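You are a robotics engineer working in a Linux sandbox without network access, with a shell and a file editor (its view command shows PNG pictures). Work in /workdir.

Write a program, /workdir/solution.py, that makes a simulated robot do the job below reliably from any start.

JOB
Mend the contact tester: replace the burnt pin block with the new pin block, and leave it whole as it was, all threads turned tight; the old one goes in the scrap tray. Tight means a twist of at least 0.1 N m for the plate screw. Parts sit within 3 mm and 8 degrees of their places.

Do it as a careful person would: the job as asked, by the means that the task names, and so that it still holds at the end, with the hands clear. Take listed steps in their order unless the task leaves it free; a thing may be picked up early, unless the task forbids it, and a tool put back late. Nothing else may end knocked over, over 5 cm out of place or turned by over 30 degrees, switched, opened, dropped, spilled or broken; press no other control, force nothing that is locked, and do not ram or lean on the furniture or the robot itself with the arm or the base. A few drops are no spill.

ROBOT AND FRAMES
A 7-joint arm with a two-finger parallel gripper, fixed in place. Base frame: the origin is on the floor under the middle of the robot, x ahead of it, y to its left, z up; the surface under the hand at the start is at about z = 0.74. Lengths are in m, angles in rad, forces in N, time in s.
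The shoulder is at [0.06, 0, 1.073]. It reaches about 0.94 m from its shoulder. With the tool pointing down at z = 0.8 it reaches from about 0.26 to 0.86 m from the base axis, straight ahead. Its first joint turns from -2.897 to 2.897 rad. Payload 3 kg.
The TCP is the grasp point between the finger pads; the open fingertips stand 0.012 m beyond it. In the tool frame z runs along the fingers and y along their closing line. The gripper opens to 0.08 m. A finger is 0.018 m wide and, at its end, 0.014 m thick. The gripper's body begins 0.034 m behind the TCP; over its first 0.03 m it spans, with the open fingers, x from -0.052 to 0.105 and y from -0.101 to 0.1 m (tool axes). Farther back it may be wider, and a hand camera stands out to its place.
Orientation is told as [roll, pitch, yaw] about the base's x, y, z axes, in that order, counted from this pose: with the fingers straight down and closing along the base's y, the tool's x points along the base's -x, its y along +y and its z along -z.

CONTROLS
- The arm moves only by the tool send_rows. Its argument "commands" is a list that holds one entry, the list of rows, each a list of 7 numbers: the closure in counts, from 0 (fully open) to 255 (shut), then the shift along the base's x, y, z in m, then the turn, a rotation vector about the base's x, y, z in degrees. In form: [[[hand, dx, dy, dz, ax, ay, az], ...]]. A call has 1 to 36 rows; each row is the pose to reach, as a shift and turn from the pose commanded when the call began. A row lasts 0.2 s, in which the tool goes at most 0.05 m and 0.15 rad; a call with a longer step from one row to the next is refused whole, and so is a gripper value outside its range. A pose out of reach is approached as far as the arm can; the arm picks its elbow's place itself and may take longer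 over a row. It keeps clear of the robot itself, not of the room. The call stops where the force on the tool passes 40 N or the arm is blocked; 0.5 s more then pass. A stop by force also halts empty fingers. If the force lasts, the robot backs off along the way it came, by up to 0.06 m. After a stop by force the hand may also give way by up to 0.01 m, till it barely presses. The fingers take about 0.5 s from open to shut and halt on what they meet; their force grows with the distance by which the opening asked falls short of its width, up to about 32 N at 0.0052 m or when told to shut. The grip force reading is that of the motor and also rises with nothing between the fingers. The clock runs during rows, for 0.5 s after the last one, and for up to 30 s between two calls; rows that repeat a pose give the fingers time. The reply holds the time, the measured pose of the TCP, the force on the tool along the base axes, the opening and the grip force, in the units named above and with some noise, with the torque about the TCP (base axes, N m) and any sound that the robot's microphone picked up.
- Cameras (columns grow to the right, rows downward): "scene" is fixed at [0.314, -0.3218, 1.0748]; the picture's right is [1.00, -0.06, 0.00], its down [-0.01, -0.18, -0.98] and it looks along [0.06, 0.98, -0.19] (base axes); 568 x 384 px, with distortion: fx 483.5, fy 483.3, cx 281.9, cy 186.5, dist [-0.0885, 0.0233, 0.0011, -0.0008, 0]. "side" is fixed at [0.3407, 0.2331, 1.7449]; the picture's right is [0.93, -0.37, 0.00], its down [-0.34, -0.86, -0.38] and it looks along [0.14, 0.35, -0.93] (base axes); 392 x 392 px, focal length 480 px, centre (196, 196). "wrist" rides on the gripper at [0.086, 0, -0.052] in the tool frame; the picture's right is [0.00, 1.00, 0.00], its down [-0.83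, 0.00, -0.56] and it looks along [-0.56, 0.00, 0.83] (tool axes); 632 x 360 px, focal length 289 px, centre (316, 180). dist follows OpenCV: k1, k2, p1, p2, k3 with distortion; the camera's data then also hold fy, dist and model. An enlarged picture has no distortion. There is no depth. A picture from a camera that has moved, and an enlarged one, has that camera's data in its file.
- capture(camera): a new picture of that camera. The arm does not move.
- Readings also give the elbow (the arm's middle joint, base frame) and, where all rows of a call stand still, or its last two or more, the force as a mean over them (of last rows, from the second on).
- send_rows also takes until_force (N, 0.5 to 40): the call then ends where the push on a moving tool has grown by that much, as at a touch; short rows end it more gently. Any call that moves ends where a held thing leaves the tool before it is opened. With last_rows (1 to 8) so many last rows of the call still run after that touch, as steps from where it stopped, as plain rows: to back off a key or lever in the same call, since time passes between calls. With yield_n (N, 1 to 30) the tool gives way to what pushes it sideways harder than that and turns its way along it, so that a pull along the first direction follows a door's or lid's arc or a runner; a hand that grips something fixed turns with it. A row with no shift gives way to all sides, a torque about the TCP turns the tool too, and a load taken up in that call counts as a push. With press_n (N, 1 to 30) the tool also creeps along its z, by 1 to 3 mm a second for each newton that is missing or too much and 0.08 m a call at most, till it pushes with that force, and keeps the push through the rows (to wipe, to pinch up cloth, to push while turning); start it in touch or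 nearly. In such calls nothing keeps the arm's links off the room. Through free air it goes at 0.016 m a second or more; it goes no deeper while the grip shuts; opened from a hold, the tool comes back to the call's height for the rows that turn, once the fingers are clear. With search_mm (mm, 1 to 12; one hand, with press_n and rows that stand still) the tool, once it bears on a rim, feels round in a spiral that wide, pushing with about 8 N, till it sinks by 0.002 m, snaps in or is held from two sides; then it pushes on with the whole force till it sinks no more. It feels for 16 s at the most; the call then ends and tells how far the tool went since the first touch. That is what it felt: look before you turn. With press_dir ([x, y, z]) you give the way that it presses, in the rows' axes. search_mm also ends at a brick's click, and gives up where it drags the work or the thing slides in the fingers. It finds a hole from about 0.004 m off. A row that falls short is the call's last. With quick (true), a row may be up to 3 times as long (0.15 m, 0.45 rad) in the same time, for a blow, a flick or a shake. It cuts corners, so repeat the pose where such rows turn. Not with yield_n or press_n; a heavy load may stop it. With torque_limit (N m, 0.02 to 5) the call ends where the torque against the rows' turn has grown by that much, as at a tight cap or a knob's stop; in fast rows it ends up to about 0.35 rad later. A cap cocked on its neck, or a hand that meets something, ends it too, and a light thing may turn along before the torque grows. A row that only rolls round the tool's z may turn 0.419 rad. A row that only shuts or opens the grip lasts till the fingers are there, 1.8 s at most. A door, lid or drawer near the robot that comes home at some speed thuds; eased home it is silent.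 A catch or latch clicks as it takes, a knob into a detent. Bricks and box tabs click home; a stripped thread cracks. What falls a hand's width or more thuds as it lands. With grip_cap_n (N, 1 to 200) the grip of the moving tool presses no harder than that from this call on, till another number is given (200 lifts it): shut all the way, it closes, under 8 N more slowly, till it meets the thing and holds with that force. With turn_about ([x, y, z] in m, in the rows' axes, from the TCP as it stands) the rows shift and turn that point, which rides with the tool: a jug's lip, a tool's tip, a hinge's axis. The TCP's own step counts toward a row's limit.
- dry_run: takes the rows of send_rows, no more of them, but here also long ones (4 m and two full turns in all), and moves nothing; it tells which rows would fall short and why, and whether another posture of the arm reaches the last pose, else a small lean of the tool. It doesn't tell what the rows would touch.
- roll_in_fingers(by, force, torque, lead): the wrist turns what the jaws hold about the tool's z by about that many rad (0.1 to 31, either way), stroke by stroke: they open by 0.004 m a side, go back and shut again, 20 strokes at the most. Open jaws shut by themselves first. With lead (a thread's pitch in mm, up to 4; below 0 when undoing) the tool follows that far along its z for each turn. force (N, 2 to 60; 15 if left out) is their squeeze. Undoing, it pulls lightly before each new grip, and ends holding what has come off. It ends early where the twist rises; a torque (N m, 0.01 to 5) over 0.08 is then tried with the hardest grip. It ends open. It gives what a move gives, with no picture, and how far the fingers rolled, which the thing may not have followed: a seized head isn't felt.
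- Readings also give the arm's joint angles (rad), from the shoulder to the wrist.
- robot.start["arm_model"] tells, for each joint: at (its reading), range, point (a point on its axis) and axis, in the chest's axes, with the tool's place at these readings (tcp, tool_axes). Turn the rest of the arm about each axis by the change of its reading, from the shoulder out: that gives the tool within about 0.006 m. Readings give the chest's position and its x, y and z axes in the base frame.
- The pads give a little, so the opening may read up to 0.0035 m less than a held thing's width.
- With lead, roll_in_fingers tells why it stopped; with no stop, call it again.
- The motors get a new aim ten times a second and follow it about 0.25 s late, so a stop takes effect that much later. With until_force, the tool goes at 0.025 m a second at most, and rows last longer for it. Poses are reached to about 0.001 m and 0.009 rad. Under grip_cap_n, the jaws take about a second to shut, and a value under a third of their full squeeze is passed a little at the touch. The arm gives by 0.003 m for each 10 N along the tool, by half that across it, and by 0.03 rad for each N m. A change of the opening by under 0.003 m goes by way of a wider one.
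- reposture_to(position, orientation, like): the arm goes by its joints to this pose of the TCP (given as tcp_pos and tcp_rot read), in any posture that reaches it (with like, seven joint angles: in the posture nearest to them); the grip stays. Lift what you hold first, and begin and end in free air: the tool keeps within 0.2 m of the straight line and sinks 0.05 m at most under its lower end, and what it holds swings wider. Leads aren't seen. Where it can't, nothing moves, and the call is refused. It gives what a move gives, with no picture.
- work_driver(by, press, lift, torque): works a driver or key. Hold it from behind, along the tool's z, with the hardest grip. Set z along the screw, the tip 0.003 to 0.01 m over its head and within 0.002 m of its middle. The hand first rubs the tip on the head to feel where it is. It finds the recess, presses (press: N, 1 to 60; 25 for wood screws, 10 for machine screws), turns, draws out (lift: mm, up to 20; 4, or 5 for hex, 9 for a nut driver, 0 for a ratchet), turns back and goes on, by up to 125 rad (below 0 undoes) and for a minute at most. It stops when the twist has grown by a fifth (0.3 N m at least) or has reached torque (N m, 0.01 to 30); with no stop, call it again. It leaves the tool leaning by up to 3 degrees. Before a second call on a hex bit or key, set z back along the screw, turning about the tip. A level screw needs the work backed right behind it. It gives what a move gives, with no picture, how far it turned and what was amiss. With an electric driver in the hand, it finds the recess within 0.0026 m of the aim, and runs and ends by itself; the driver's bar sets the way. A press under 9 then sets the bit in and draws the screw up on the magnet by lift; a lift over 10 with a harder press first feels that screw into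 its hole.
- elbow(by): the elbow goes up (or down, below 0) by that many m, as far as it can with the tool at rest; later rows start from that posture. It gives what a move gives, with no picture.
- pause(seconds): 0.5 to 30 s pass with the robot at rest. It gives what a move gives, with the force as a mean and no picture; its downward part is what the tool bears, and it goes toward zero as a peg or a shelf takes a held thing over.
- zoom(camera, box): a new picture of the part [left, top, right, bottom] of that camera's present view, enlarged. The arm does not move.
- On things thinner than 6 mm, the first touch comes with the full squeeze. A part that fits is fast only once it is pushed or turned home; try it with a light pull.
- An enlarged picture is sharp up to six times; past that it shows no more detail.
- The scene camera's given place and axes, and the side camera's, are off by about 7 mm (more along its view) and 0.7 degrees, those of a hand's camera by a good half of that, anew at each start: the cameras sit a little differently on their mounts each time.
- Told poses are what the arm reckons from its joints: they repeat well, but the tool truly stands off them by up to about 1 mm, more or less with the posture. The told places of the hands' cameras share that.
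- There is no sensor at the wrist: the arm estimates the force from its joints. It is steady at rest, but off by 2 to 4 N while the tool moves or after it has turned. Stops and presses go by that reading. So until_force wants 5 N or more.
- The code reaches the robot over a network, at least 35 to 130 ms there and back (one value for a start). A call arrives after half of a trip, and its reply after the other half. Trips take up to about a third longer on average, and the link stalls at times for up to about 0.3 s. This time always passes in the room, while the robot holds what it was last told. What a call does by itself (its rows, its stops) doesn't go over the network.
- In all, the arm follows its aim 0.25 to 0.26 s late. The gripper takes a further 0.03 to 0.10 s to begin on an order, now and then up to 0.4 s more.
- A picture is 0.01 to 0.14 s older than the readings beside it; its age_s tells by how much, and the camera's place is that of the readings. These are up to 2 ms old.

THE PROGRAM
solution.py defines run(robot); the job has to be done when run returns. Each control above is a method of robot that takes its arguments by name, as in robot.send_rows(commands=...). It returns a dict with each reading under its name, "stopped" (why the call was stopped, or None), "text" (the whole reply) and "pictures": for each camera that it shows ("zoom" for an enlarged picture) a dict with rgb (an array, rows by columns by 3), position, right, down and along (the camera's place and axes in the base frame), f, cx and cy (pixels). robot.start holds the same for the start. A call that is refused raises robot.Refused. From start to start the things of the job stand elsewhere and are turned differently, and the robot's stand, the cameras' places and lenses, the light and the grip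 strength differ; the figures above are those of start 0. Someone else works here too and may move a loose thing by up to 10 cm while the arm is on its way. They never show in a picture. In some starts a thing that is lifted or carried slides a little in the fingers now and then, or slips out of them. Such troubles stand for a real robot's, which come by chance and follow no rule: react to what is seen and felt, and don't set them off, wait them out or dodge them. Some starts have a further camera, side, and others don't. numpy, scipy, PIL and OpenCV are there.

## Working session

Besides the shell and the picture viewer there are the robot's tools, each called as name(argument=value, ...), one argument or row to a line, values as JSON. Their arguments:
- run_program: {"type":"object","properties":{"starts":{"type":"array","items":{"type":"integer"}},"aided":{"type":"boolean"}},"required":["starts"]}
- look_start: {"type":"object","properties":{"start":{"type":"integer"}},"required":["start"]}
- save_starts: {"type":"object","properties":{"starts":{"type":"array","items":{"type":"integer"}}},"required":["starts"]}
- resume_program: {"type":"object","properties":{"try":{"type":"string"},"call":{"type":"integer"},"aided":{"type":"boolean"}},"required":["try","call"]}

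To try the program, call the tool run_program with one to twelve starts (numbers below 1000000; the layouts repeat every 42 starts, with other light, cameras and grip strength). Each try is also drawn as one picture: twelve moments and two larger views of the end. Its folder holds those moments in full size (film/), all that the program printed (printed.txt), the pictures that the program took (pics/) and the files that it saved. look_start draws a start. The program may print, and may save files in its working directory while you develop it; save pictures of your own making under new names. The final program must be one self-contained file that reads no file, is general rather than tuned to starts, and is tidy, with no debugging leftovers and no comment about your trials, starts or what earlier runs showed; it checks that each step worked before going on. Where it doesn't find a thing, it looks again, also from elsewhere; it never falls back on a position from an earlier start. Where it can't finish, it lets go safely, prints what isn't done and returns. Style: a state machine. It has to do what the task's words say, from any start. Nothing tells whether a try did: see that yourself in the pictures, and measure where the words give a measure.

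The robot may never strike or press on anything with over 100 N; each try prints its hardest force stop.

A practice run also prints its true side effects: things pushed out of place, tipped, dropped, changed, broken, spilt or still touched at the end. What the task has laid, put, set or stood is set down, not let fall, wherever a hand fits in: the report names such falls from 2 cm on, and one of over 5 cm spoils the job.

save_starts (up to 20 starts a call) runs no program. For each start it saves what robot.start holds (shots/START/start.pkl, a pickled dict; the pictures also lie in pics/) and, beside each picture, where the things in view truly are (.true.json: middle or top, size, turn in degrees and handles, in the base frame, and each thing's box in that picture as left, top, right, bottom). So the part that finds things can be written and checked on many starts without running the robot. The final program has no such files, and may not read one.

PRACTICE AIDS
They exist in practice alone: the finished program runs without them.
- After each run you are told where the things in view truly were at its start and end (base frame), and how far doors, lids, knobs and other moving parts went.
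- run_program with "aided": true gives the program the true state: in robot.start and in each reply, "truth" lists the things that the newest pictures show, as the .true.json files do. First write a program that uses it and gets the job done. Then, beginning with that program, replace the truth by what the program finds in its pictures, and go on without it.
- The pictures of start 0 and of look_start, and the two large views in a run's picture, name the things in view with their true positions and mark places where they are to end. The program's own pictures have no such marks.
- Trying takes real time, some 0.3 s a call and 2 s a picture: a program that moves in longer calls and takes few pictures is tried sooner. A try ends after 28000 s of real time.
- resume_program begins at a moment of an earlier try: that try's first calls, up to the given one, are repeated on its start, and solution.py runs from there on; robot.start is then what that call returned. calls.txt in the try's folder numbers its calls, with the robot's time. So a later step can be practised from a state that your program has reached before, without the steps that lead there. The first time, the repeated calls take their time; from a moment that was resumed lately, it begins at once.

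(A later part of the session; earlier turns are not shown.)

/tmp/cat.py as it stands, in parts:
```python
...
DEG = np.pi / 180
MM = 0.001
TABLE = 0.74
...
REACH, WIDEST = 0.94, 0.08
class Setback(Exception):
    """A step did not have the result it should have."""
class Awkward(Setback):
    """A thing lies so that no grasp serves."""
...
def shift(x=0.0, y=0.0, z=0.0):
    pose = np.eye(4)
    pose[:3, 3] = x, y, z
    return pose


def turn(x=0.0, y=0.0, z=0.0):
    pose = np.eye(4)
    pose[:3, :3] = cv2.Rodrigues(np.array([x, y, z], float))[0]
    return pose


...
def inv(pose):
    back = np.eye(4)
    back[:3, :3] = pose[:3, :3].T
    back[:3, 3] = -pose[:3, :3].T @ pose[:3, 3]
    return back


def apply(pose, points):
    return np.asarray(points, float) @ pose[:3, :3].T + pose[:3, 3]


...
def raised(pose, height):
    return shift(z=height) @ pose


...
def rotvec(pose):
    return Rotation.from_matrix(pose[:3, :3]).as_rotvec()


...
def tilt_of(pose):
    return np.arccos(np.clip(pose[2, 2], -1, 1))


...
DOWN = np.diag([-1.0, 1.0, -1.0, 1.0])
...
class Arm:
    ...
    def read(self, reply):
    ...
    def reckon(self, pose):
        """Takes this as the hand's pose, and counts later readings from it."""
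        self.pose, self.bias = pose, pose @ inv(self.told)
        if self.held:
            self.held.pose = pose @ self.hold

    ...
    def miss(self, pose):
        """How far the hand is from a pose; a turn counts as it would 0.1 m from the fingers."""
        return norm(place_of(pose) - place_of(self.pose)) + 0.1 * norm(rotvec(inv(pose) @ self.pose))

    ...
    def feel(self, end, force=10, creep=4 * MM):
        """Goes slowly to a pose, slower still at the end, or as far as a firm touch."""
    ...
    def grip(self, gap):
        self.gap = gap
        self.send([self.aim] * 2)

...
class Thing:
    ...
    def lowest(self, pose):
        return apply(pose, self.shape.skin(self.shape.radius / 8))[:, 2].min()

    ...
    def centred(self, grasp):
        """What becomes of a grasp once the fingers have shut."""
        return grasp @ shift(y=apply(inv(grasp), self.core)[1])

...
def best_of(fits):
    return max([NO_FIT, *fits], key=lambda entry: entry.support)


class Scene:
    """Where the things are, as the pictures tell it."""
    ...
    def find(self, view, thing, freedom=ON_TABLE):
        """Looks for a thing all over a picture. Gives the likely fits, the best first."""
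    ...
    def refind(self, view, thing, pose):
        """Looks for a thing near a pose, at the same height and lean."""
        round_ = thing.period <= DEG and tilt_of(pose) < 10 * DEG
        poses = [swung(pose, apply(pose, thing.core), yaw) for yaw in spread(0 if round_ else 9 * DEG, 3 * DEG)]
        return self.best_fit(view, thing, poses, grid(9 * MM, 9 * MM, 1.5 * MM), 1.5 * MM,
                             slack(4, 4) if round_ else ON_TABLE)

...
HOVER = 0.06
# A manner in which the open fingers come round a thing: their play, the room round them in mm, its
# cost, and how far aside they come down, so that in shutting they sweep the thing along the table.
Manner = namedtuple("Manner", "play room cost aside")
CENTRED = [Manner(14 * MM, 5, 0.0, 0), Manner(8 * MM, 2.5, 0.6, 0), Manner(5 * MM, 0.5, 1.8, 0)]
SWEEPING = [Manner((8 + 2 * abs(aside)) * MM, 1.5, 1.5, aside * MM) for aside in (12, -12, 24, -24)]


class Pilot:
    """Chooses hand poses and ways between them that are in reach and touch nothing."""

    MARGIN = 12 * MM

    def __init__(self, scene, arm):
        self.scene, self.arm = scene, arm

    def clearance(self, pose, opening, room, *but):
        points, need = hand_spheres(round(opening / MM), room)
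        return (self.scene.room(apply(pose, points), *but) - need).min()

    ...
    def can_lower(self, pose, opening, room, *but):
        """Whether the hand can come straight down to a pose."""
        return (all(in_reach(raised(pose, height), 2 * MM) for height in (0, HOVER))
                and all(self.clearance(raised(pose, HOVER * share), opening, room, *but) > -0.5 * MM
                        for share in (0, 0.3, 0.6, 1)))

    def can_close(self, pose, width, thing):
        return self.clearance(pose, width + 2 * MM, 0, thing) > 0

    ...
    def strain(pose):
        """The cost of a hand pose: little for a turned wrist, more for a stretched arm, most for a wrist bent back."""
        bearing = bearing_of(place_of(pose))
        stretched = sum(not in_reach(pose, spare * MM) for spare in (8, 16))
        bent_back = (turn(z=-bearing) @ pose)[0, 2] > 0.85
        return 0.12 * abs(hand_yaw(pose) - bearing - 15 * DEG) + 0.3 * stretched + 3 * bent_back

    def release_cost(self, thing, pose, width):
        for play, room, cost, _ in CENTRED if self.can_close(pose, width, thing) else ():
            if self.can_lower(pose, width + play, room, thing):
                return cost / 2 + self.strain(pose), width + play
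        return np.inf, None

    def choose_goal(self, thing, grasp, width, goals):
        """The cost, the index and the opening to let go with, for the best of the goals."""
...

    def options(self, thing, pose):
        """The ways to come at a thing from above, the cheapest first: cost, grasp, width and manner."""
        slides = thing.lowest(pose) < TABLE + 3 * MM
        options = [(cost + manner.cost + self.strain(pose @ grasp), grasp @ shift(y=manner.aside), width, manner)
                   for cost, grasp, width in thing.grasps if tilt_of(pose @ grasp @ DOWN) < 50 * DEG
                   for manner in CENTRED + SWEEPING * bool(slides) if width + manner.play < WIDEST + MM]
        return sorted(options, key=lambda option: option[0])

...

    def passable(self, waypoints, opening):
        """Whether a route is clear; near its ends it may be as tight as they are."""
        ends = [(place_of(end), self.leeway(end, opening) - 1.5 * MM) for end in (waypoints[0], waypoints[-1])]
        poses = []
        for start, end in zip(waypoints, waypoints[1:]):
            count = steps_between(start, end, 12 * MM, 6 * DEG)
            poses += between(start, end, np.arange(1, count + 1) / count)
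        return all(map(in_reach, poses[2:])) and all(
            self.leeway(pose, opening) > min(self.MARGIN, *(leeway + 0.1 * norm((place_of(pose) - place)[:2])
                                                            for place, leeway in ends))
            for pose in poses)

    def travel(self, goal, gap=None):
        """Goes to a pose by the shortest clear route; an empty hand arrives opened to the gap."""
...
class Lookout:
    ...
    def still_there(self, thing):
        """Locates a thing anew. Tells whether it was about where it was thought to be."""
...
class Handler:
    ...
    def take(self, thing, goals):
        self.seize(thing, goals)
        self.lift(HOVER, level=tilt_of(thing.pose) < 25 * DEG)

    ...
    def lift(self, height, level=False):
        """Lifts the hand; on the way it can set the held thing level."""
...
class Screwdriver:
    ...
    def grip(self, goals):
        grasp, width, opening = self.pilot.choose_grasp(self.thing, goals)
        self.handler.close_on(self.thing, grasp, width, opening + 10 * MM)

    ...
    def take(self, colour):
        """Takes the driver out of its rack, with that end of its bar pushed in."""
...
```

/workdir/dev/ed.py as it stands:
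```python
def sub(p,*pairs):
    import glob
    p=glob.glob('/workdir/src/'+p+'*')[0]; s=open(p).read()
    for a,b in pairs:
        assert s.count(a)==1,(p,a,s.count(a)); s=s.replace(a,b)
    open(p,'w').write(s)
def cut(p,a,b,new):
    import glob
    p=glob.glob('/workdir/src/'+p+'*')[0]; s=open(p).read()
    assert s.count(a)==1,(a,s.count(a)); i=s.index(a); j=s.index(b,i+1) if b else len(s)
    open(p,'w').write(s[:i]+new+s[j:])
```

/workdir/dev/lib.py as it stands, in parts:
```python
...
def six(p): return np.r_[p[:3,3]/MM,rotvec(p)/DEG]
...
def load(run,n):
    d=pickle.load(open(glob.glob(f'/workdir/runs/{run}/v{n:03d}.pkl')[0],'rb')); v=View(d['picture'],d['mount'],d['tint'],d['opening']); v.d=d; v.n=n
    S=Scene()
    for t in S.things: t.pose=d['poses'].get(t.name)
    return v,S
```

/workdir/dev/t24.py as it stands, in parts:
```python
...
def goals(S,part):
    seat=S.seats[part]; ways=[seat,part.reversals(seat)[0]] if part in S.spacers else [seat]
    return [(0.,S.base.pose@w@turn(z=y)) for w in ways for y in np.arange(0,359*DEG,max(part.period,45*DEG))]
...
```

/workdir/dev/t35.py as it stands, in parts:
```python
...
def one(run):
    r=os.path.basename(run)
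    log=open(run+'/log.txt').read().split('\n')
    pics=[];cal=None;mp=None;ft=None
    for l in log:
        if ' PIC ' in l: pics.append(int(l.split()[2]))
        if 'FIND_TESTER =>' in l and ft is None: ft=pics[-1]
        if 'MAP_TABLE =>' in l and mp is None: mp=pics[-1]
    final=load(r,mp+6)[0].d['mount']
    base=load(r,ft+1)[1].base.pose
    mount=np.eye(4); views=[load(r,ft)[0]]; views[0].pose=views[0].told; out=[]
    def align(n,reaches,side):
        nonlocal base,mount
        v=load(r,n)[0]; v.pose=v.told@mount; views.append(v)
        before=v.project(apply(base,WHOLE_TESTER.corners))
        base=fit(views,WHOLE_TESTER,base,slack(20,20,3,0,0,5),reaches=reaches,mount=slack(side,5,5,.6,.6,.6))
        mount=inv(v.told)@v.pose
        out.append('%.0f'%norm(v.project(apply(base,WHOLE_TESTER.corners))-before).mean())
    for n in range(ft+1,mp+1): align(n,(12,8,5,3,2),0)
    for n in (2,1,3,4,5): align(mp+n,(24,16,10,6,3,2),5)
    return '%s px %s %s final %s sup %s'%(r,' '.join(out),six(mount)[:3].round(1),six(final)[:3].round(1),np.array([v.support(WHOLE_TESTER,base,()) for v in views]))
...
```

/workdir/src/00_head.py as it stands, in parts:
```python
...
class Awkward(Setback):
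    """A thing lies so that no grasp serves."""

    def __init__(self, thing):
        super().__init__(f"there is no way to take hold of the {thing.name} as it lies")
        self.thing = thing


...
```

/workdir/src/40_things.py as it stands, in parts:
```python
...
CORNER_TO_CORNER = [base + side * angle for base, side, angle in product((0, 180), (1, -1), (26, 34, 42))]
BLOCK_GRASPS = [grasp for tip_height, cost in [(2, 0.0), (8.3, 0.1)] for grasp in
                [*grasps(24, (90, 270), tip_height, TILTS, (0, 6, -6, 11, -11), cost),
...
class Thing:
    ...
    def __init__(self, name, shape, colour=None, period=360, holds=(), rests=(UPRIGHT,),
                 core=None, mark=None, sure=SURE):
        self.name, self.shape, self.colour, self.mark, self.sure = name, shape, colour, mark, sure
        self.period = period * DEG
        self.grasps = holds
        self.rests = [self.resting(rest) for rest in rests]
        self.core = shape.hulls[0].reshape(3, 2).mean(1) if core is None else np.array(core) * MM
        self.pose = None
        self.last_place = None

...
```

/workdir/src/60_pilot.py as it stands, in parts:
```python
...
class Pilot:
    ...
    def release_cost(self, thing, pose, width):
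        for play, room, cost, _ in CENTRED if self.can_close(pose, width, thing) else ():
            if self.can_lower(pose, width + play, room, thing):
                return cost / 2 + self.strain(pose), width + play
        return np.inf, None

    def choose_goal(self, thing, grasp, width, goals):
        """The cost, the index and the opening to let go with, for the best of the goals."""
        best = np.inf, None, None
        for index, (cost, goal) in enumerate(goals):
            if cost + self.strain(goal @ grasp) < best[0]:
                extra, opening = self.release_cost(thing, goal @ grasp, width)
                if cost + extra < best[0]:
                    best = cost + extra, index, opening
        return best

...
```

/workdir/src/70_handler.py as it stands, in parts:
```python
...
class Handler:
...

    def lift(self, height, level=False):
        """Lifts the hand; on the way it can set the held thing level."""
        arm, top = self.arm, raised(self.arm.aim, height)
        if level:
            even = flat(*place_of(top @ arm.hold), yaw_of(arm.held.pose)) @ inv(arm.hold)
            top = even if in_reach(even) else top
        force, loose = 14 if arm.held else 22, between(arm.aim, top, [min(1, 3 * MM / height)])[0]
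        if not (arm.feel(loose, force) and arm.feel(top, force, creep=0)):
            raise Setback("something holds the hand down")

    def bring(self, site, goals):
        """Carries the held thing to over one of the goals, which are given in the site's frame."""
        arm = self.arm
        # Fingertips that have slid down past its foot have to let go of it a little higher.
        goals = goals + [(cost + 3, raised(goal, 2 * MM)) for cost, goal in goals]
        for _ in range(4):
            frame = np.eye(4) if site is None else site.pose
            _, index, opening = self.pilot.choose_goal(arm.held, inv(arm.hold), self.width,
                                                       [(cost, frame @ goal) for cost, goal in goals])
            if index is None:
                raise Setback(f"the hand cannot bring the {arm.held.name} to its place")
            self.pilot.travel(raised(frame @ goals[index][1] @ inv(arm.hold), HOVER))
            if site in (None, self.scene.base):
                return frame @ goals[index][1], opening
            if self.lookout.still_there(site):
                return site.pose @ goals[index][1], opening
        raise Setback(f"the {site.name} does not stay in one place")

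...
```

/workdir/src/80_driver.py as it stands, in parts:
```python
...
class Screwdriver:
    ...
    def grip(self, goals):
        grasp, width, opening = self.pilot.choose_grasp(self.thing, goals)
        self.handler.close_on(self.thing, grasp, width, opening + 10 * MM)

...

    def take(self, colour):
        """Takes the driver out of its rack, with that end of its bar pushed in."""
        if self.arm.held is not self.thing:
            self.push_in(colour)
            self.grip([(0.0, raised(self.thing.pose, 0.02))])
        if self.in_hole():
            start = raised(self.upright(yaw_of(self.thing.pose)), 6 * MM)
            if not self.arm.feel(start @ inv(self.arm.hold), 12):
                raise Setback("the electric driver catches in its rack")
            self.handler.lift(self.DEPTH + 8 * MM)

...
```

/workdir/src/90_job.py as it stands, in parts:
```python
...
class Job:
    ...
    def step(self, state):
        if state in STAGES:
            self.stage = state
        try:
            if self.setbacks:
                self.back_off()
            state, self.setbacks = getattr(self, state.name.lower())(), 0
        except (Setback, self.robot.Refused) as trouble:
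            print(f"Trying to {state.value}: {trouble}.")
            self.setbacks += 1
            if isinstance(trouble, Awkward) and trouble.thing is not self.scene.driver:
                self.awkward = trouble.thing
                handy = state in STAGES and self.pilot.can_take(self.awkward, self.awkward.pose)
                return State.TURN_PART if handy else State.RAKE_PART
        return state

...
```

View /workdir/pics/a.png

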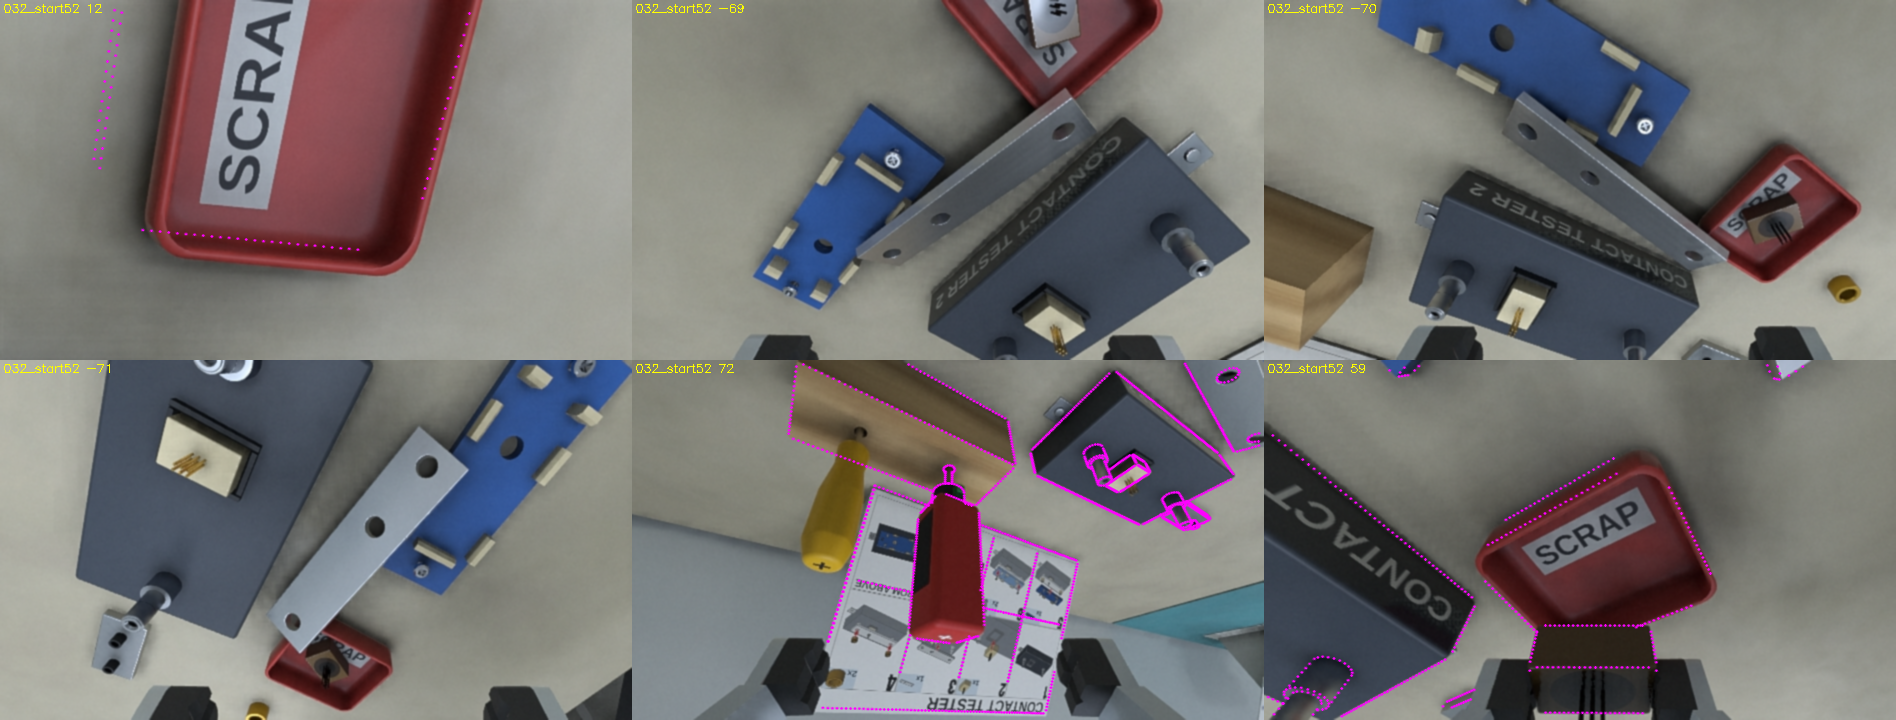

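```bash
cd /workdir; for f in runs/*/log.txt; do grep -H -A3 'left the tool' $f | grep -E 'left the tool|SETBACK' | sed -E 's/ +/ /g; s/ F \[.*stopped/ /; s/runs\///; s/\/log.txt//; s/: the held.*//' | paste - - | sed -E 's/\t.*SETBACK the//; s/ is no longer.*//' | cut -c1-140; done; cat dev/x6.py dev/mk.py dev/xlib.py
```

```text
017_start4: 450.4 [ -3.2 0.1 129.4] y-179.7 l[0.1 0.3]  in row 13 keeper plate
019_start4: 331.8 [ 160.6 -170. 45.3] y90.1 l[0.2 0.1]  in row 11 first spacer
019_start4: 572.0 [ 23.7 -17.9 65. ] y90.4 l[35.9 -0. ]  in row 5	019_start4: 704.2 [ -7.3 -45.2 133.7] y-179.7 l[-0.2 -0. ]  in row 11
019_start4- 704.2 SETBACK the nest plate
020_start1: 549.3 [-140.4 -110.6 43.6] y89.8 l[-0.1 0.3]  in row 7 second spacer
023_start16: 405.7 [ -7.1 -251.2 81.1] y174.5 l[ 0.1 -0.4]  in row 3 hand did not arrive (stopped in row 3
023_start35: 446.4 [-213.7 -223.5 65.8] y-137.7 l[ 0.1 -0.1]  in row 11 new pin block
023_start4: 354.5 [ 66.2 -4.3 153.9] y83.6 l[0.1 0.3]  in row 3 hand did not arrive (stopped in row 3
023_start7: 585.9 [ -20.7 -208.9 58.1] y90.2 l[-0. 0.2]  in row 11 second spacer
025_start56: 327.6 [ 72.8 -0.1 115.6] y89.9 l[0.1 0.1]  in row 9 first spacer
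025_start57: 565.6 [-160.4 -129.8 57.7] y135.0 l[ 0.1 -0.1]  in row 11 second spacer
025_start6: 550.8 [ -4. -250.7 48.7] y-179.8 l[0.1 0.2]  in row 9 keeper plate
025_start6: 720.0 [ 14.7 -149.6 73.5] y180.0 l[-0.1 -0.1]  in row 13 nest plate
025_start63: 715.1 [ -6.2 1.9 145.9] y180.0 l[1. 0.4]  in row 5 hand did not arrive (stopped in row 5
027_start6: 589.4 [ 181.4 -168. 49.3] y90.0 l[0.1 0.2]  in row 9 first spacer
031_start18: 323.5 [-13.5 18. 152. ] y121.8 l[2.4 2.9]  in row 12 fallen screw
032_start43: 345.6 [-72. -0.3 131.6] y90.1 l[ 0.2 -0.2]  in row 13 second spacer
032_start45: 298.9 [ 72.2 -0.7 112.8] y89.9 l[0. 0.3]  in row 8 first spacer
032_start46: 499.5 [ 22.2 -15.9 74.1] y89.9 l[35.8 0. ]  in row 3	
032_start52: 272.0 [ 72.3 -0.6 128.2] y90.1 l[-0.1 -0.1]  in row 12 first spacer
032_start52: 512.6 [ -3. -71.4 114.4] y179.8 l[-0.1 -0.5]  in row 12 keeper plate

def _scr(j, tag):
    o = []
    for t in _TR[0] or []:
        if t['name'] == 'plate screw': o.append('%s t%s y%s' % (apply(inv(j.scene.base.pose), t['centre']) / MM, t['tilt'], t['yaw']))
    _log('TRUE', tag, *sorted(o))
_od = Screwdriver.drive
def _drive(s, start):
    r = _od(s, start); _J[0].robot.capture(camera='scene'); _scr(_J[0], (s.arm.stopped or 'free')[11:28]); return r
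Screwdriver.drive = _drive
_oh = Lookout.screw_head
def _head(s, *a): r = _oh(s, *a); _scr(_J[0], 'head'); return r
Lookout.screw_head = _head
def _short():
    old = Job.set_to_drive
    def f(j):
        j.to_remove, j.to_fit = [j.scene.nest], [j.scene.nest]; return old(j)
    Job.set_to_drive = f
    Job.scrap_burnt_block = lambda j: State.PUT_TOGETHER
    Job.is_scrapped = lambda j: True
    Job.inspect = lambda j: j.measure_lifts() or State.DONE
def x_lean(x, y):
    _short(); old, n = Handler.sink, []
    def sink(s, hand, depth):
        if depth and not n:
            n.append(1); off = shift(*s.scene.base.pose[:3, :3] @ [x * MM, y * MM, 0])
            s.arm.follow([off @ raised(hand, 13 * MM), off @ raised(hand, 6 * MM), raised(hand, 6 * MM)], .01)
        return old(s, hand, depth)
    Handler.sink = sink
def x_drop(name, share, skip=0, short=True):
    if short: _short()
    old, done = Arm.follow, []
    def follow(s, w, speed):
        if s.held and name in s.held.name and norm(place_of(w[-1]) - place_of(s.pose)) > .05:
            done.append(1)
            if len(done) == skip + 1:
                old(s, [*w[:-1], between(([s.pose] + w)[-2], w[-1], [share])[0]] if share else [s.pose], speed)
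                s.robot.send_rows(commands=[[[int(255 * (1 - (s.opening + .004) / .08)), 0, 0, 0, 0, 0, 0]] * 2]); _log('DROPPED')
        return old(s, w, speed)
    Arm.follow = follow
def x_lose(side, u, v, z):
    _short()
    def ta(j):
        S, H, arm = j.scene, j.handler, j.arm; sc = S.screw
        for yaw in (np.pi, 0) if side > 0 else (np.pi / 2, -np.pi / 2):
            sc.pose = S.base.pose @ shift(side * .072, 0, .078) @ turn(z=yaw)
            g = hand_pose((0, 0, .0252), -np.pi / 2)
            if in_reach(raised(sc.pose @ g, .06), .005): break
        H.close_on(sc, g, .011, .025 if side < 0 else .019); H.lift(.05); j.lookout.check_hold()
        goal = S.base.pose @ shift(u * MM, v * MM, z * MM) @ turn(z=yaw + .5) @ turn(x=.3) @ inv(arm.hold)
        j.pilot.travel(raised(goal, .03)); arm.feel(goal); H.let_go(.03); sc.pose = None
        return State.CHECK_SCREWS
    Job.take_apart = ta
    oc = Lookout.check_hold
    def ch(s): oc(s); _scr(_J[0], 'hold ' + str(apply(inv(s.scene.base.pose), s.arm.held.middle()) / MM) + ' t%.0f' % (tilt_of(s.arm.held.pose) / DEG))
    Lookout.check_hold = ch
    global LIMIT; LIMIT = 1100
# mk.py x3.py 37=nest 6=tight ... -> dev/x.py with EXP chosen by the start's scene camera
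import sys,pickle,numpy as np
keys={}
for a in sys.argv[2:]:
    s,n=a.split('='); d=pickle.load(open(f'/workdir/shots/{s}/start.pkl','rb'))
    keys[tuple(np.round(d['pictures']['scene']['position'],3).tolist())]=n
open('/workdir/dev/x.py','w').write(open(sys.argv[1]).read()+'''
_run0 = run
def run(robot):
    p = np.array(robot.start['pictures']['scene']['position'])
    for k, n in %r.items():
        if norm(p - k) < 0.002: print('EXPERIMENT', n); eval('x_' + n)
    _run0(robot)
'''%keys)
import numpy as np, cv2, pickle
from scipy.spatial.transform import Rotation as Rot
np.set_printoptions(precision=4,suppress=True,linewidth=200)
R0=np.diag([-1.,1,-1])
def Rz(a): return Rot.from_euler('z',a,degrees=True).as_matrix()
def Ry(a): return Rot.from_euler('y',a,degrees=True).as_matrix()
class X:
    def __init__(s,robot,c,yaw,g=0):
        s.rb=robot; s.c=np.array([*c,0.]); s.F=Rz(yaw); s.g=g; s.sync(robot.start)
    def sync(s,r):
        s.p=s.F.T@(np.array(r['tcp_pos'])-s.c); s.R=s.F.T@Rot.from_euler('xyz',r['tcp_rot']).as_matrix()@R0
    def show(s,r,tag=''):
        p=s.F.T@(np.array(r['tcp_pos'])-s.c)
        e=Rot.from_matrix(s.F.T@Rot.from_euler('xyz',r['tcp_rot']).as_matrix()).as_euler('xyz',degrees=True)
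        ex={k:v for k,v in r.items() if k[:7]!='stopped' and k not in ['stopped','text','time_s','tcp_pos','tcp_rot','ft_force','wrist_torque','opening','grip_force','joint angles','elbow',"joints allow a turn about the tool's z of",'chest position','chest axes','stops so far','mean force','truth','pictures']}
        tx=[l for l in r['text'].split('\n') if l.split(':')[0] not in r]
        print(tag,r['time_s'],p,np.round(e,1),'F',np.round(s.F.T@r['ft_force'],1),'T',r['wrist_torque'][2],'o',r['opening'],r['grip_force'],(r['stopped'] or '')[:90],ex or '',tx or '')
    def go(s,p=None,R=None,g=None,v=.04,hold=1,tag='',**kw):
        p=s.p if p is None else np.array(p,float); R=s.R if R is None else R
        if g is not None: s.g=g
        d=s.F@(p-s.p); w=s.F@Rot.from_matrix(R@s.R.T).as_rotvec()
        n=int(max(np.linalg.norm(d)/v,np.linalg.norm(w)/.13))+1
        n=min(n,36-hold)
        rows=[[s.g,*(d*(i+1)/n),*np.degrees(w*(i+1)/n)] for i in range(n)]
        rows=[[float(x) for x in q] for q in rows+rows[-1:]*hold]
        r=s.rb.send_rows(commands=[rows],**kw); s.p=p;s.R=R
        if r['stopped'] or 'press_n' in kw: s.sync(r)
        s.show(r,tag); return r
    def by(s,d,**kw): return s.go(s.p+np.array(d),**kw)
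    def ori(s,yaw,tilt=0): return Rz(yaw)@Ry(-tilt)@R0
    def aim(s,cam,tgt):
        cam=np.array(cam);d=np.array(tgt)-cam
        R=s.ori(np.degrees(np.arctan2(d[1],d[0])),np.degrees(np.arctan2(np.hypot(d[0],d[1]),-d[2]))-34.3)
        return s.go(cam-R@np.array([.086,0,-.052]),R)
    def save(s,name,z,r):
        z=dict(z);z['truth']=r.get('truth');z['c']=s.c;z['F']=s.F
        pickle.dump(z,open(name+'.pkl','wb'));cv2.imwrite(name+'.png',z['rgb'][...,::-1])
    def shot(s,name,tgt=None,k=1,cam='wrist'):
        if tgt is None:
            r=s.rb.capture(camera=cam);return s.save(name,r['pictures'][cam],r)
        if cam=='wrist':
            q=s.R.T@(np.array(tgt)-s.p)-[.086,0,-.052]
            q=np.array([[0,1,0],[-.826,0,-.564],[-.564,0,.826]])@q
            x,y=316+289.1*q[0]/q[2],180+289.1*q[1]/q[2];W,H=632,360
        else:
            c=s.rb.capture(camera=cam)['pictures'][cam];q=s.c+s.F@np.array(tgt)-c['position']
            x,y=c['cx']+c['f']*(q@c['right'])/(q@c['along']),c['cy']+c['f']*(q@c['down'])/(q@c['along']);H,W=c['rgb'].shape[:2]
        w,h=W/k/2,H/k/2
        x=np.clip(x,w,W-w);y=np.clip(y,h,H-h)
        r=s.rb.zoom(camera=cam,box=[int(round(t)) for t in(x-w,y-h,x+w,y+h)]);s.save(name,r['pictures']['zoom'],r)
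def tr(x,*names):
    r=x.rb.capture(camera='wrist')
    for t in r.get('truth') or []:
        if any(n in t['name'] for n in names) and 'centre' in t: print('   ',t['name'][:20],x.F.T@(np.array(t['centre'])-x.c),{k:t[k] for k in('yaw','tilt','now') if k in t})
```

```bash
cd /workdir; ./M 032_46 462 560 | grep -v PIC | cut -c1-130
```

```text
 462.3 [200. -61. 86.] y85.2 l[-0. 0.] F [1.3 0. 1.3] T-0.31 o43.8 
 462.3 FIT 54 burnt pin block 0.77 [200.2 -60.4 3.4] y-94.6 l[0. 0.]
 462.3 SCRAP_BURNT_BLOCK => STATE PUT_TOGETHER cpu1.6
 462.3 CHOOSE_GRASP (array([12. , 11. , 22.2]), (-91.0), (14.0), (0.024, 0.056)) cpu4.3
 462.3 > [-22.6 -93.5 81.7] y127.6 l[13. 8.] 9 gap44
 469.3 [-22.7 -93.6 82.5] y127.7 l[13.4 8.1] F [-1.1 1.2 -0.1] T-0.14 o43.8 
 469.3 > [-22.6 -93.5 81.9] y127.6 l[13.1 8. ] 2 gap56
 470.4 [-22.8 -93.9 82.1] y127.7 l[13.4 8.1] F [-0.3 1.8 0.8] T-0.01 o55.8 
 470.4 FIT 55 new pin block 0.83 [-19.4 -76.9 -0.1] y-143.0 l[ 1.1 -1.2]
 470.4 > [-22.9 -93.4 21.7] y127.2 l[13.1 7.9] 25 {'uf': 10} gap56
 476.3 [-22.4 -93.9 21.7] y127.4 l[13. 8.1] F [-1. -1.8 1.6] T0.07 o55.8 
 476.3 > [-22.7 -93.5 21.7] y127.3 l[13.1 7.9] 2 gap17
 478.0 [-22.4 -93.9 22. ] y127.4 l[13. 8.1] F [-0.5 -2.1 1.7] T0.01 o23.1 
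 478.0 > [-22.6 -93.6 24.8] y127.3 l[13. 8.] 5 {'uf': 14} gap17
 479.5 [-22.2 -93.8 25.2] y127.4 l[13.1 8.1] F [-0.8 1.2 -1.8] T-0.05 o23.1 
 479.5 > [-22.2 -93.2 81.8] y127.0 l[12. 9.1] 13 {'uf': 14} gap17
 482.7 [-22.4 -93.3 81.6] y127.3 l[11.8 8.8] F [1.2 0. 0.4] T-0.10 o23.1 
 482.7 > [ 23.5 -11.6 122.5] y90.0 l[15.1 -0. ] 8 gap17
 484.9 [ 23. -11.1 122.8] y90.0 l[15.3 -0.1] F [ 2.8 -1.4 0.2] T-0.12 o23.1 
 484.9 FIT 56 new pin block 0.67 [23.6 -2.1 96. ] y179.9 l[-20.4 -0.2]
 484.9 HOLD new pin block [-5.5 0.1 3.1] [ 0. 20.6 -0. ] origin [3.6 0.1 3.4]
 484.9 > [ 23.6 -17.9 122.7] y90.0 l[35.7 0. ] 5 gap17
 486.8 [ 23.9 -18.1 122.7] y89.9 l[35.7 0.2] F [ 3. -0.7 -0.6] T0.31 o23.1 
 486.8 > [ 23.6 -17.9 71.8] y90.0 l[35.7 0. ] 18 {'uf': 10} gap17
 491.0 [ 24. -18.2 71.8] y89.9 l[35.7 0.2] F [-0.1 0.6 -0.3] T-0.06 o23.1 
 491.0 > [ 23.6 -17.9 60.3] y90.0 l[35.7 0. ] 16 {'uf': 8} gap17
 494.7 [ 23.4 -18.2 61.2] y89.8 l[35.7 0.2] F [ 1.1 -2.2 2.9] T0.07 o23.1 
 494.7 LOWER ('new pin block', '[23.3 -0.3 39.4] y179.9 l[-0. 0.3]')
 494.7 > [ 23.5 -18. 60.6] y89.9 l[35.7 0.1] 2 gap32
 496.6 [ 23.8 -18.4 59.7] y89.8 l[35.8 -0. ] F [-0.3 -4.5 -0.1] T0.04 o33.0 
 496.6 > [ 23.6 -18.1 63.3] y89.9 l[35.7 0.1] 6 {'uf': 22} gap32
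 498.4 [ 23.8 -18.3 59.7] y89.9 l[35.5 0. ] F [-2.6 -3.6 -5.2] T-0.05 o33.0 
 498.4 > [ 23.6 -18.1 120.3] y89.9 l[35.7 0.1] 14 {'uf': 22} gap32
 499.5 [ 22.2 -15.9 74.1] y89.9 l[35.8 0. ] F [0.4 0. 0.5] T0.09 o34.9 stopped in row 3: the held thing left the tool; the command
 499.5 > [ 23.6 -18.1 120.3] y89.9 l[35.7 0.1] 11 {'uf': 22} gap32
 502.3 [ 24. -18.2 120.4] y89.9 l[35.8 0. ] F [ 1.1 0.9 -0.9] T-0.30 o31.7 
 502.3 FIT 57 new pin block 0.59 [23. 8.1 40. ] y-179.1 l[0. 0.]
 502.3 SETBACK the new pin block does not sit in its place
 502.3 CHOOSE_GRASP (array([ 0. , 0. , 20.3]), (0.0), (0.0), (0.036000000000000004, 0.05))
 502.3 > [ 23. 8.1 120.3] y-179.1 l[0. 0.] 17 gap32
 506.8 [ 23.6 8.1 120.7] y-179.4 l[0.1 0.3] F [-4.1 2.9 1.1] T-0.41 o31.7 
 506.8 > [ 23.1 8.1 120.4] y-179.2 l[0. 0.1] 2 gap50
 507.9 [ 23.3 8.1 120.6] y-179.4 l[0.1 0.3] F [-4. 2.2 1. ] T-0.43 o49.7 
 507.9 FIT 58 new pin block 0.66 [23.3 -0.8 40. ] y179.9 l[0. 0.]
 507.9 CHOOSE_GRASP (array([ 0. , 0. , 20.3]), (0.0), (0.0), (0.036000000000000004, 0.05))
 507.9 > [ 23.3 -0.8 120.3] y179.9 l[0. 0.] 3 gap50
 509.6 [ 23.6 -0.6 120.4] y179.9 l[0. 0.3] F [-3.9 1. 2.1] T-0.54 o49.7 
 509.6 FIT 59 new pin block 0.79 [23.5 -0.4 40. ] y179.9 l[0. 0.]
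 509.6 > [23.5 -0.4 60.3] y179.9 l[0. 0.] 24 {'uf': 10} gap50
 515.3 [23.5 -1.1 60. ] y179.8 l[0. 0.2] F [ 0.5 0.2 -0.4] T0.10 o49.7 
 515.3 > [23.5 -0.6 60.2] y179.9 l[0. 0.1] 2 gap29
 517.0 [23.6 -0.7 60.3] y179.8 l[0. 0.2] F [ 0.7 1.5 -1.8] T0.06 o35.1 
 517.0 > [23.5 -0.6 63.3] y179.9 l[0. 0.1] 5 {'uf': 14} gap29
 518.5 [23.6 -0.5 63. ] y179.8 l[0. 0.2] F [ 0.4 -1.4 0.6] T-0.08 o35.1 
 518.5 > [ 23.6 -0.6 120.3] y179.9 l[0. 0.2] 13 {'uf': 14} gap29
 521.7 [ 23.5 -0.8 120. ] y179.8 l[0. 0.2] F [-0.7 2.5 -0.6] T0.13 o35.1 
 521.7 FIT 60 new pin block 0.87 [ 24.5 -0.6 100.5] y179.9 l[ 0.1 -2.6]
 521.7 HOLD new pin block [ 0.5 -0.2 -0.6] [ 0. 0.5 -0. ] origin [ 0.7 -0.2 -0.6]
 521.7 > [23.1 -0.2 69.7] y180.0 l[-0. 0.8] 18 {'uf': 10} gap29
 526.2 [23.4 0.1 69.5] y-179.7 l[-0.2 0.6] F [-0.1 -1.7 -0.6] T0.09 o35.1 
 526.2 > [23.1 -0.2 58.2] y180.0 l[-0. 0.8] 16 {'uf': 8} gap29
 530.0 [23.8 0.5 60.1] y-179.7 l[-0.2 0.5] F [-0.8 -0.5 4.6] T-0.16 o35.1 
 530.0 LOWER ('new pin block', '[24.3 0.6 40.4] y-179.7 l[-0.1 -0.3]')
 530.0 > [23.8 0.5 60.1] y-179.7 l[-0.2 0.5] 2 gap50
 531.1 [23.1 -0.2 58.1] y-179.7 l[-0.2 0.5] F [ 1.8 -0.8 1.7] T-0.08 o50.0 
 531.1 > [23.1 -0.2 61.1] y-179.7 l[-0.2 0.5] 5 {'uf': 22} gap50
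 532.7 [23.1 -0. 61.7] y-179.7 l[-0.2 0.5] F [-1. 0. -0.5] T-0.12 o50.0 
 532.7 > [ 23.1 -0.2 118.1] y-179.7 l[-0.2 0.5] 13 {'uf': 22} gap50
 535.9 [ 22.8 0.2 117.8] y-179.7 l[-0.2 0.5] F [-0.9 1.2 -1.3] T0.09 o50.0 
 535.9 FIT 61 new pin block 0.83 [23.3 0.3 40. ] y-179.9 l[0. 0.]
 535.9 PUT_TOGETHER => STATE PUT_TOGETHER cpu1.6
 535.9 CHOOSE_GRASP (array([-4. , 0. , 13.2]), (179.0), (0.0), (0.04, 0.054))
 535.9 > [-224. -190.4 72.6] y-179.7 l[0. 0.] 11 gap50
 539.0 [-223.3 -190.8 72.7] y-180.0 l[0.1 0.3] F [-0.3 0.9 -0.3] T0.08 o50.0 
 539.0 > [-223.9 -190.5 72.7] y-179.8 l[0. 0.1] 2 gap54
 539.9 [-223.4 -190.8 72.6] y-180.0 l[0.1 0.4] F [-0.7 1.8 -1.1] T0.02 o54.1 
 539.9 FIT 62 keeper plate 0.94 [-219.9 -190.5 -0.6] y0.3 l[0. 0.]
 539.9 > [-223.9 -190.5 12.6] y-179.7 l[0. 0.] 25 {'uf': 10} gap54
 545.8 [-223.7 -190.6 13. ] y-179.9 l[0. 0.4] F [ 0.5 -0.2 0.7] T0.17 o54.1 
 545.8 > [-223.9 -190.5 12.7] y-179.8 l[0. 0.1] 2 gap33
 547.5 [-223.7 -190.6 13. ] y-179.9 l[0. 0.2] F [ 0.3 -0.2 1.2] T0.16 o39.6 
 547.5 > [-223.8 -190.5 15.8] y-179.8 l[0. 0.1] 5 {'uf': 14} gap33
 549.0 [-223.4 -190.8 15. ] y-179.9 l[0. 0.2] F [ 0.1 0.7 -2.3] T-0.14 o39.6 
 549.0 > [-223.8 -190.5 72.8] y-179.7 l[-0. 0.2] 13 {'uf': 14} gap33
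 552.2 [-223.2 -190.4 73.2] y-179.9 l[0. 0.2] F [ 0.2 -1.9 -1.2] T0.03 o39.6 
 552.2 > [ -3.7 0. 129.5] y180.0 l[0. 0.2] 17 gap33
 556.2 [ -4.6 0.5 129.1] y-179.9 l[0. 0.2] F [-2.1 -0.8 -0.6] T0.00 o39.6 
 556.2 FIT 63 keeper plate 0.84 [ -0.5 0.3 115.9] y0.2 l[ 0.1 -0.2]
 556.2 HOLD keeper plate [ 0. -0.3 -0.4] [ 0.1 0.2 -0.1] origin [ 0.1 -0.3 -0.4]
 556.2 > [-3.7 -0.3 99.1] y179.9 l[-0.1 0.4] 12 {'uf': 10} gap33
 559.8 [-3.9 0.1 99.8] y-179.9 l[0. 0.3] F [ 1.2 -0.3 -1.2] T0.01 o39.6 
 559.8 > [-3.7 -0.3 67.6] y179.9 l[-0.1 0.4] 42 {'uf': 8} gap33
```

```bash
cd /workdir/dev; cat ed.py; cat > /tmp/e.py <<'EOF'
from ed import *
cut('60','# A manner in which','class Pilot:','''# A manner in which the open fingers come round a thing: their play, the room round them in mm, its
# cost, how far aside they come down, so that in shutting they sweep the thing along the table,
# and how far they stand askew to its sides, which gives a hold that will only do for parking it.
Manner = namedtuple("Manner", "play room cost aside askew", defaults=(0, 0))
CENTRED = [Manner(14 * MM, 5, 0.0), Manner(8 * MM, 2.5, 0.6), Manner(5 * MM, 0.5, 1.8)]
SWEEPING = [Manner((8 + 2 * abs(aside)) * MM, 1.5, 1.5, aside * MM) for aside in (12, -12, 24, -24)]
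ASKEW = [Manner(14 * MM, 1.5, 3 + 0.2 * abs(angle), askew=angle * DEG) for angle in (8, -8, 16, -16)]
Grasp = namedtuple("Grasp", "cost pose width manner")


def approach(grasp):
    """Where the open hand goes for a grasp, in the thing's frame."""
    askew = grasp.manner.askew
    tip = shift(0, -np.sign(askew) * grasp.width / 2, 12 * MM)
    return grasp.pose @ shift(y=grasp.manner.aside) @ tip @ turn(x=askew) @ inv(tip)


''')
cut('60','    def options(self','    def passable(','''    def options(self, thing, pose, rough):
        """The ways to come at a thing from above, the cheapest first."""
        slides = thing.lowest(pose) < TABLE + 3 * MM
        manners = CENTRED + SWEEPING * bool(slides) + ASKEW * rough
        holds = [(cost + self.strain(pose @ hold), hold, width) for cost, hold, width in thing.grasps
                 if tilt_of(pose @ hold @ DOWN) < 50 * DEG]
        options = [Grasp(cost + manner.cost, hold, width, manner) for cost, hold, width in holds
                   for manner in manners if width + manner.play < WIDEST + MM]
        return sorted(options, key=lambda grasp: grasp.cost)

    def serves(self, thing, pose, grasp, *but):
        hand = pose @ approach(grasp)
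        return (self.can_lower(hand, grasp.width + grasp.manner.play, grasp.manner.room, *but)
                and self.can_close(hand, grasp.width, thing))

    def can_take(self, thing, pose, rough=False):
        """Whether the fingers could get at a thing that lay in this pose."""
        return any(self.serves(thing, pose, grasp, thing) for grasp in self.options(thing, pose, rough))

    def choose_grasp(self, thing, goals, rough=False):
        """The grasp that best serves one of the goals."""
        least, best, weighed = np.inf, None, set()
        for grasp in self.options(thing, thing.pose, rough):
            if grasp.cost + min(extra for extra, _ in goals) >= least:
                break
            if id(grasp.pose) not in weighed and self.serves(thing, thing.pose, grasp):
                weighed.add(id(grasp.pose))
                cost = grasp.cost + self.choose_goal(thing, grasp.pose, grasp.width, goals)[0]
                if cost < least:
                    least, best = cost, grasp
        if best is None:
            raise Awkward(thing)
        return best

''')
EOF
grep -n "centred" ../src/*.py; python - <<'EOF'
from lib import *
S=Scene()
for t in S.things:
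    if t.grasps: print(t.name,len(t.grasps),max(abs(apply(inv(g),t.core)[1]) for _,g,_ in t.grasps)/MM)
EOF
```

```text
def sub(p,*pairs):
    import glob
    p=glob.glob('/workdir/src/'+p+'*')[0]; s=open(p).read()
    for a,b in pairs:
        assert s.count(a)==1,(p,a,s.count(a)); s=s.replace(a,b)
    open(p,'w').write(s)
def cut(p,a,b,new):
    import glob
    p=glob.glob('/workdir/src/'+p+'*')[0]; s=open(p).read()
    assert s.count(a)==1,(a,s.count(a)); i=s.index(a); j=s.index(b,i+1) if b else len(s)
    open(p,'w').write(s[:i]+new+s[j:])
../src/40_things.py:104:    its colour is centred on its core, and its mark is a detail that tells its top from its foot.
../src/40_things.py:128:    def centred(self, grasp):
../src/60_pilot.py:86:            hold = thing.centred(grasp)
../src/70_handler.py:35:        arm.hold = shift(error[0, 3], 0, error[2, 3]) @ turn(y=rotvec(error)[1]) @ inv(thing.centred(grasp))
nest plate 24 7.347880794884119e-16
keeper plate 24 4.898587196589413e-16
first spacer 1088 0.14999999999999997
second spacer 1088 0.14999999999999997
burnt pin block 1052 1.4695761589768236e-15
new pin block 1052 1.4695761589768236e-15
fallen screw 46 7.123346124968104e-32
electric driver 56 0.0
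```

```bash
cd /workdir/dev; cat > /tmp/e.py <<'EOF'
from ed import *
cut('60','# A manner in which','class Pilot:','''# A manner in which the open fingers come round a thing: their play, the room round them in mm, its
# cost, how far aside they come down, so that in shutting they sweep the thing along the table,
# and how far they stand askew to its sides, which gives a rough hold that will only do for parking.
Manner = namedtuple("Manner", "play room cost aside askew", defaults=(0, 0))
CENTRED = [Manner(14 * MM, 5, 0.0), Manner(8 * MM, 2.5, 0.6), Manner(5 * MM, 0.5, 1.8)]
SWEEPING = [Manner((8 + 2 * abs(aside)) * MM, 1.5, 1.5, aside * MM) for aside in (12, -12, 24, -24)]
ASKEW = [Manner(14 * MM, 1.5, 3 + 0.2 * abs(angle), askew=angle * DEG) for angle in (8, -8, 16, -16)]


class Grasp(namedtuple("Grasp", "cost hold width manner")):
    """A hold, which is the hand's pose in the thing's frame, and the manner of coming at it."""

    @property
    def opening(self):
        return self.width + self.manner.play

    @property
    def approach(self):
        tip = shift(0, -np.sign(self.manner.askew) * self.width / 2, 12 * MM)
        return self.hold @ shift(y=self.manner.aside) @ tip @ turn(x=self.manner.askew) @ inv(tip)


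''')
sub('60',('for play, room, cost, _ in CENTRED','for play, room, cost, *_ in CENTRED'),
 ('def choose_goal(self, thing, grasp, width, goals)','def choose_goal(self, thing, hold, width, goals)'),
 ('self.strain(goal @ grasp) <','self.strain(goal @ hold) <'),('release_cost(thing, goal @ grasp, width)','release_cost(thing, goal @ hold, width)'))
cut('60','    def options(self','    def passable(','''    def options(self, thing, pose, rough):
        """For each hold from above, the grasps that lead to it. The cheapest come first."""
        slides = bool(thing.lowest(pose) < TABLE + 3 * MM)
        manners = sorted(CENTRED + SWEEPING * slides + ASKEW * rough, key=lambda manner: manner.cost)
        holds = [(cost + self.strain(pose @ hold), hold, width) for cost, hold, width in thing.holds
                 if tilt_of(pose @ hold @ DOWN) < 50 * DEG]
        for cost, hold, width in sorted(holds, key=lambda entry: entry[0]):
            yield [Grasp(cost + manner.cost, hold, width, manner) for manner in manners
                   if width + manner.play < WIDEST + MM]

    def serves(self, thing, pose, grasp, *but):
        hand = pose @ grasp.approach
        return (self.can_lower(hand, grasp.opening, grasp.manner.room, *but)
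                and self.can_close(hand, grasp.width, thing))

    def can_take(self, thing, pose, rough=False):
        """Whether the fingers could get at a thing that lay in this pose."""
        return any(self.serves(thing, pose, grasp, thing)
                   for grasps in self.options(thing, pose, rough) for grasp in grasps)

    def choose_grasp(self, thing, goals, rough=False):
        """The grasp that best serves one of the goals."""
        least, best, floor = np.inf, None, min(cost for cost, _ in goals)
        for grasps in self.options(thing, thing.pose, rough):
            grasp = next((grasp for grasp in grasps
                          if grasp.cost + floor < least and self.serves(thing, thing.pose, grasp)), None)
            cost = grasp.cost + self.choose_goal(thing, grasp.hold, grasp.width, goals)[0] if grasp else np.inf
            if cost < least:
                least, best = cost, grasp
        if best is None:
            raise Awkward(thing)
        return best

''')
sub('40',('''    def centred(self, grasp):
        """What becomes of a grasp once the fingers have shut."""
        return grasp @ shift(y=apply(inv(grasp), self.core)[1])

''',''),('self.grasps = holds','self.holds = holds'))
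import re
for p in ['40_things','50_scene','65_lookout']:
    f='/workdir/src/%s.py'%p; s=open(f).read()
    s=s.replace('_GRASPS','_HOLDS').replace('thing.grasps','thing.holds').replace('grasps(','holds_across(').replace('[grasp for tip_height','[hold for tip_height').replace('for grasp in\n','for hold in\n')
    open(f,'w').write(s)
cut('70','    def take(self','    def lift(','''    def take(self, thing, goals, rough=False):
        self.seize(thing, goals, rough)
        self.lift(HOVER, level=tilt_of(thing.pose) < 25 * DEG)

    def seize(self, thing, goals, rough=False):
        """Takes hold of a thing in a way that suits one of the goals."""
        for _ in range(4):
            grasp = self.pilot.choose_grasp(thing, goals, rough)
            self.pilot.travel(raised(thing.pose @ grasp.approach, HOVER), grasp.opening)
            if self.lookout.still_there(thing):
                self.close_on(thing, grasp, grasp.opening)
                return
        raise Setback(f"the {thing.name} does not stay in one place")

    def close_on(self, thing, grasp, opening):
        arm, target = self.arm, thing.pose @ grasp.approach
        self.pilot.travel(raised(target, HOVER), opening)
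        if not arm.feel(target) and arm.miss(target) > 2.5 * MM:
            raise Setback(f"the fingers met something on their way to the {thing.name}")
        arm.grip(max(grasp.width - 7 * MM, 0))
        if not -4 * MM < arm.opening - grasp.width < (5 if grasp.manner.askew else 2) * MM:
            arm.grip(opening)
            raise Setback(f"the fingers did not close on the {thing.name}")
        error = inv(arm.pose) @ target
        arm.held, self.width = thing, grasp.width
        arm.hold = shift(error[0, 3], 0, error[2, 3]) @ turn(y=rotvec(error)[1]) @ inv(grasp.hold)
        arm.reckon(arm.pose)

''')
sub('70',('for cost, goal in goals])\n        goal, opening','for cost, goal in goals],\n                      rough=site is None)\n        goal, opening'),
 ('raise Setback(f"the hand cannot bring the {arm.held.name} to its place")','raise Awkward(arm.held)'))
sub('80',('''        grasp, width, opening = self.pilot.choose_grasp(self.thing, goals)
        self.handler.close_on(self.thing, grasp, width, opening + 10 * MM)''','''        grasp = self.pilot.choose_grasp(self.thing, goals)
        self.handler.close_on(self.thing, grasp, grasp.opening + 10 * MM)'''))
sub('00',('"""A thing lies so that no grasp serves."""','"""A thing lies, or sits in the fingers, so that the hand cannot bring it to its place."""'),
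 ('f"there is no way to take hold of the {thing.name} as it lies"','f"there is no way to handle the {thing.name} as it is"'))
sub('90',('self.pilot.can_take(self.awkward, self.awkward.pose)','self.pilot.can_take(self.awkward, self.awkward.pose, rough=True)'))
EOF
python /tmp/e.py; sed -i "s/^_trace(Pilot, 'choose_grasp'.*/_trace(Pilot, 'choose_grasp', lambda s, r: (place_of(r.hold) \/ MM, yaw_of(r.hold @ DOWN) \/\/ DEG, tilt_of(r.hold @ DOWN) \/\/ DEG, 'w%.0f p%.0f a%.0f k%.0f' % (r.width \/ MM, r.manner.play \/ MM, r.manner.aside \/ MM, r.manner.askew \/ DEG)))/" wrap.py; grep -n "PIC" ../runs/032_start4[2-8]/log.txt | awk -F: '{a[$1]=$0} END{for(k in a) print a[k]}' | cut -c1-70
```

```text
../runs/032_start46/log.txt:991: 892.0 PIC 93 f289 bias [ 0.5 -0.2 -0.
../runs/032_start45/log.txt:915: 815.8 PIC 100 f289 bias [ 0.1  1.2 -0
../runs/032_start44/log.txt:960: 905.2 PIC 97 f289 bias [-0.9  0.4 -0.
../runs/032_start43/log.txt:945: 830.3 PIC 100 f289 bias [ 0.4  1.  -0
../runs/032_start42/log.txt:941: 844.0 PIC 89 f289 bias [-0.6 -0.5 -0.
../runs/032_start48/log.txt:957: 856.7 PIC 89 f289 bias [-0.7  0.4 -0.
../runs/032_start47/log.txt:899: 866.5 PIC 95 f289 bias [-0.9 -0.3  0.Traceback (most recent call last):
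  File "/tmp/e.py", line 1, in <module>
    from ed import *
ModuleNotFoundError: No module named 'ed'
```

```bash
cd /workdir/dev; sed -i 's/max(grasp.width - 7 \* MM, 0)/grasp.width - 7 * MM/' /tmp/e.py; PYTHONPATH=. python /tmp/e.py; cat > t41.py <<'EOF'
from lib import *
for run in sorted(glob.glob('/workdir/runs/032_*')):
    run=os.path.basename(run)
    if run[-2:] in('49','52'): continue
    n=len(glob.glob(f'/workdir/runs/{run}/v*.pkl'))-2
    v,S=load(run,n); t=S.tray; p=t.pose; S.burnt.pose=S.burnt.pose
    t0=time.time(); f=best_of(S.find(v,t))
    print(run,'find %.2f'%f.support,six(inv(p)@f.pose)[[0,1,5]],'refind %.2f quarter %.2f'%(S.refind(v,t,p).support,S.refind(v,t,p@turn(z=np.pi/2)).support),'%.1f'%(time.time()-t0))
EOF
timeout 300 python t41.py
```

```text
032_start42 find 0.99 [-0.    0.43  0.07] refind 0.99 quarter 0.55 0.6
032_start43 find 0.87 [-0.72  0.62 -0.05] refind 0.87 quarter 0.63 0.5
032_start44 find 0.87 [0.01 2.26 0.04] refind 0.92 quarter 0.49 0.6
032_start45 find 0.73 [ 3.14 -1.09  0.13] refind 0.99 quarter 0.61 0.5
032_start46 find 0.47 [-0.47 -0.81  3.8 ] refind 0.92 quarter 0.43 0.6
032_start47 find 1.00 [ 0.39  1.15 -0.02] refind 1.00 quarter 0.48 0.5
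032_start48 find 0.90 [-0.15  2.42  0.04] refind 0.94 quarter 0.58 0.6
032_start50 find 0.88 [-0.02  0.71  0.07] refind 0.97 quarter 0.57 0.5
032_start51 find 1.00 [-0.19  1.02 -0.08] refind 1.00 quarter 0.63 0.5
032_start58 find 0.52 [-0.02  1.9   1.93] refind 0.90 quarter 0.49 0.5
```

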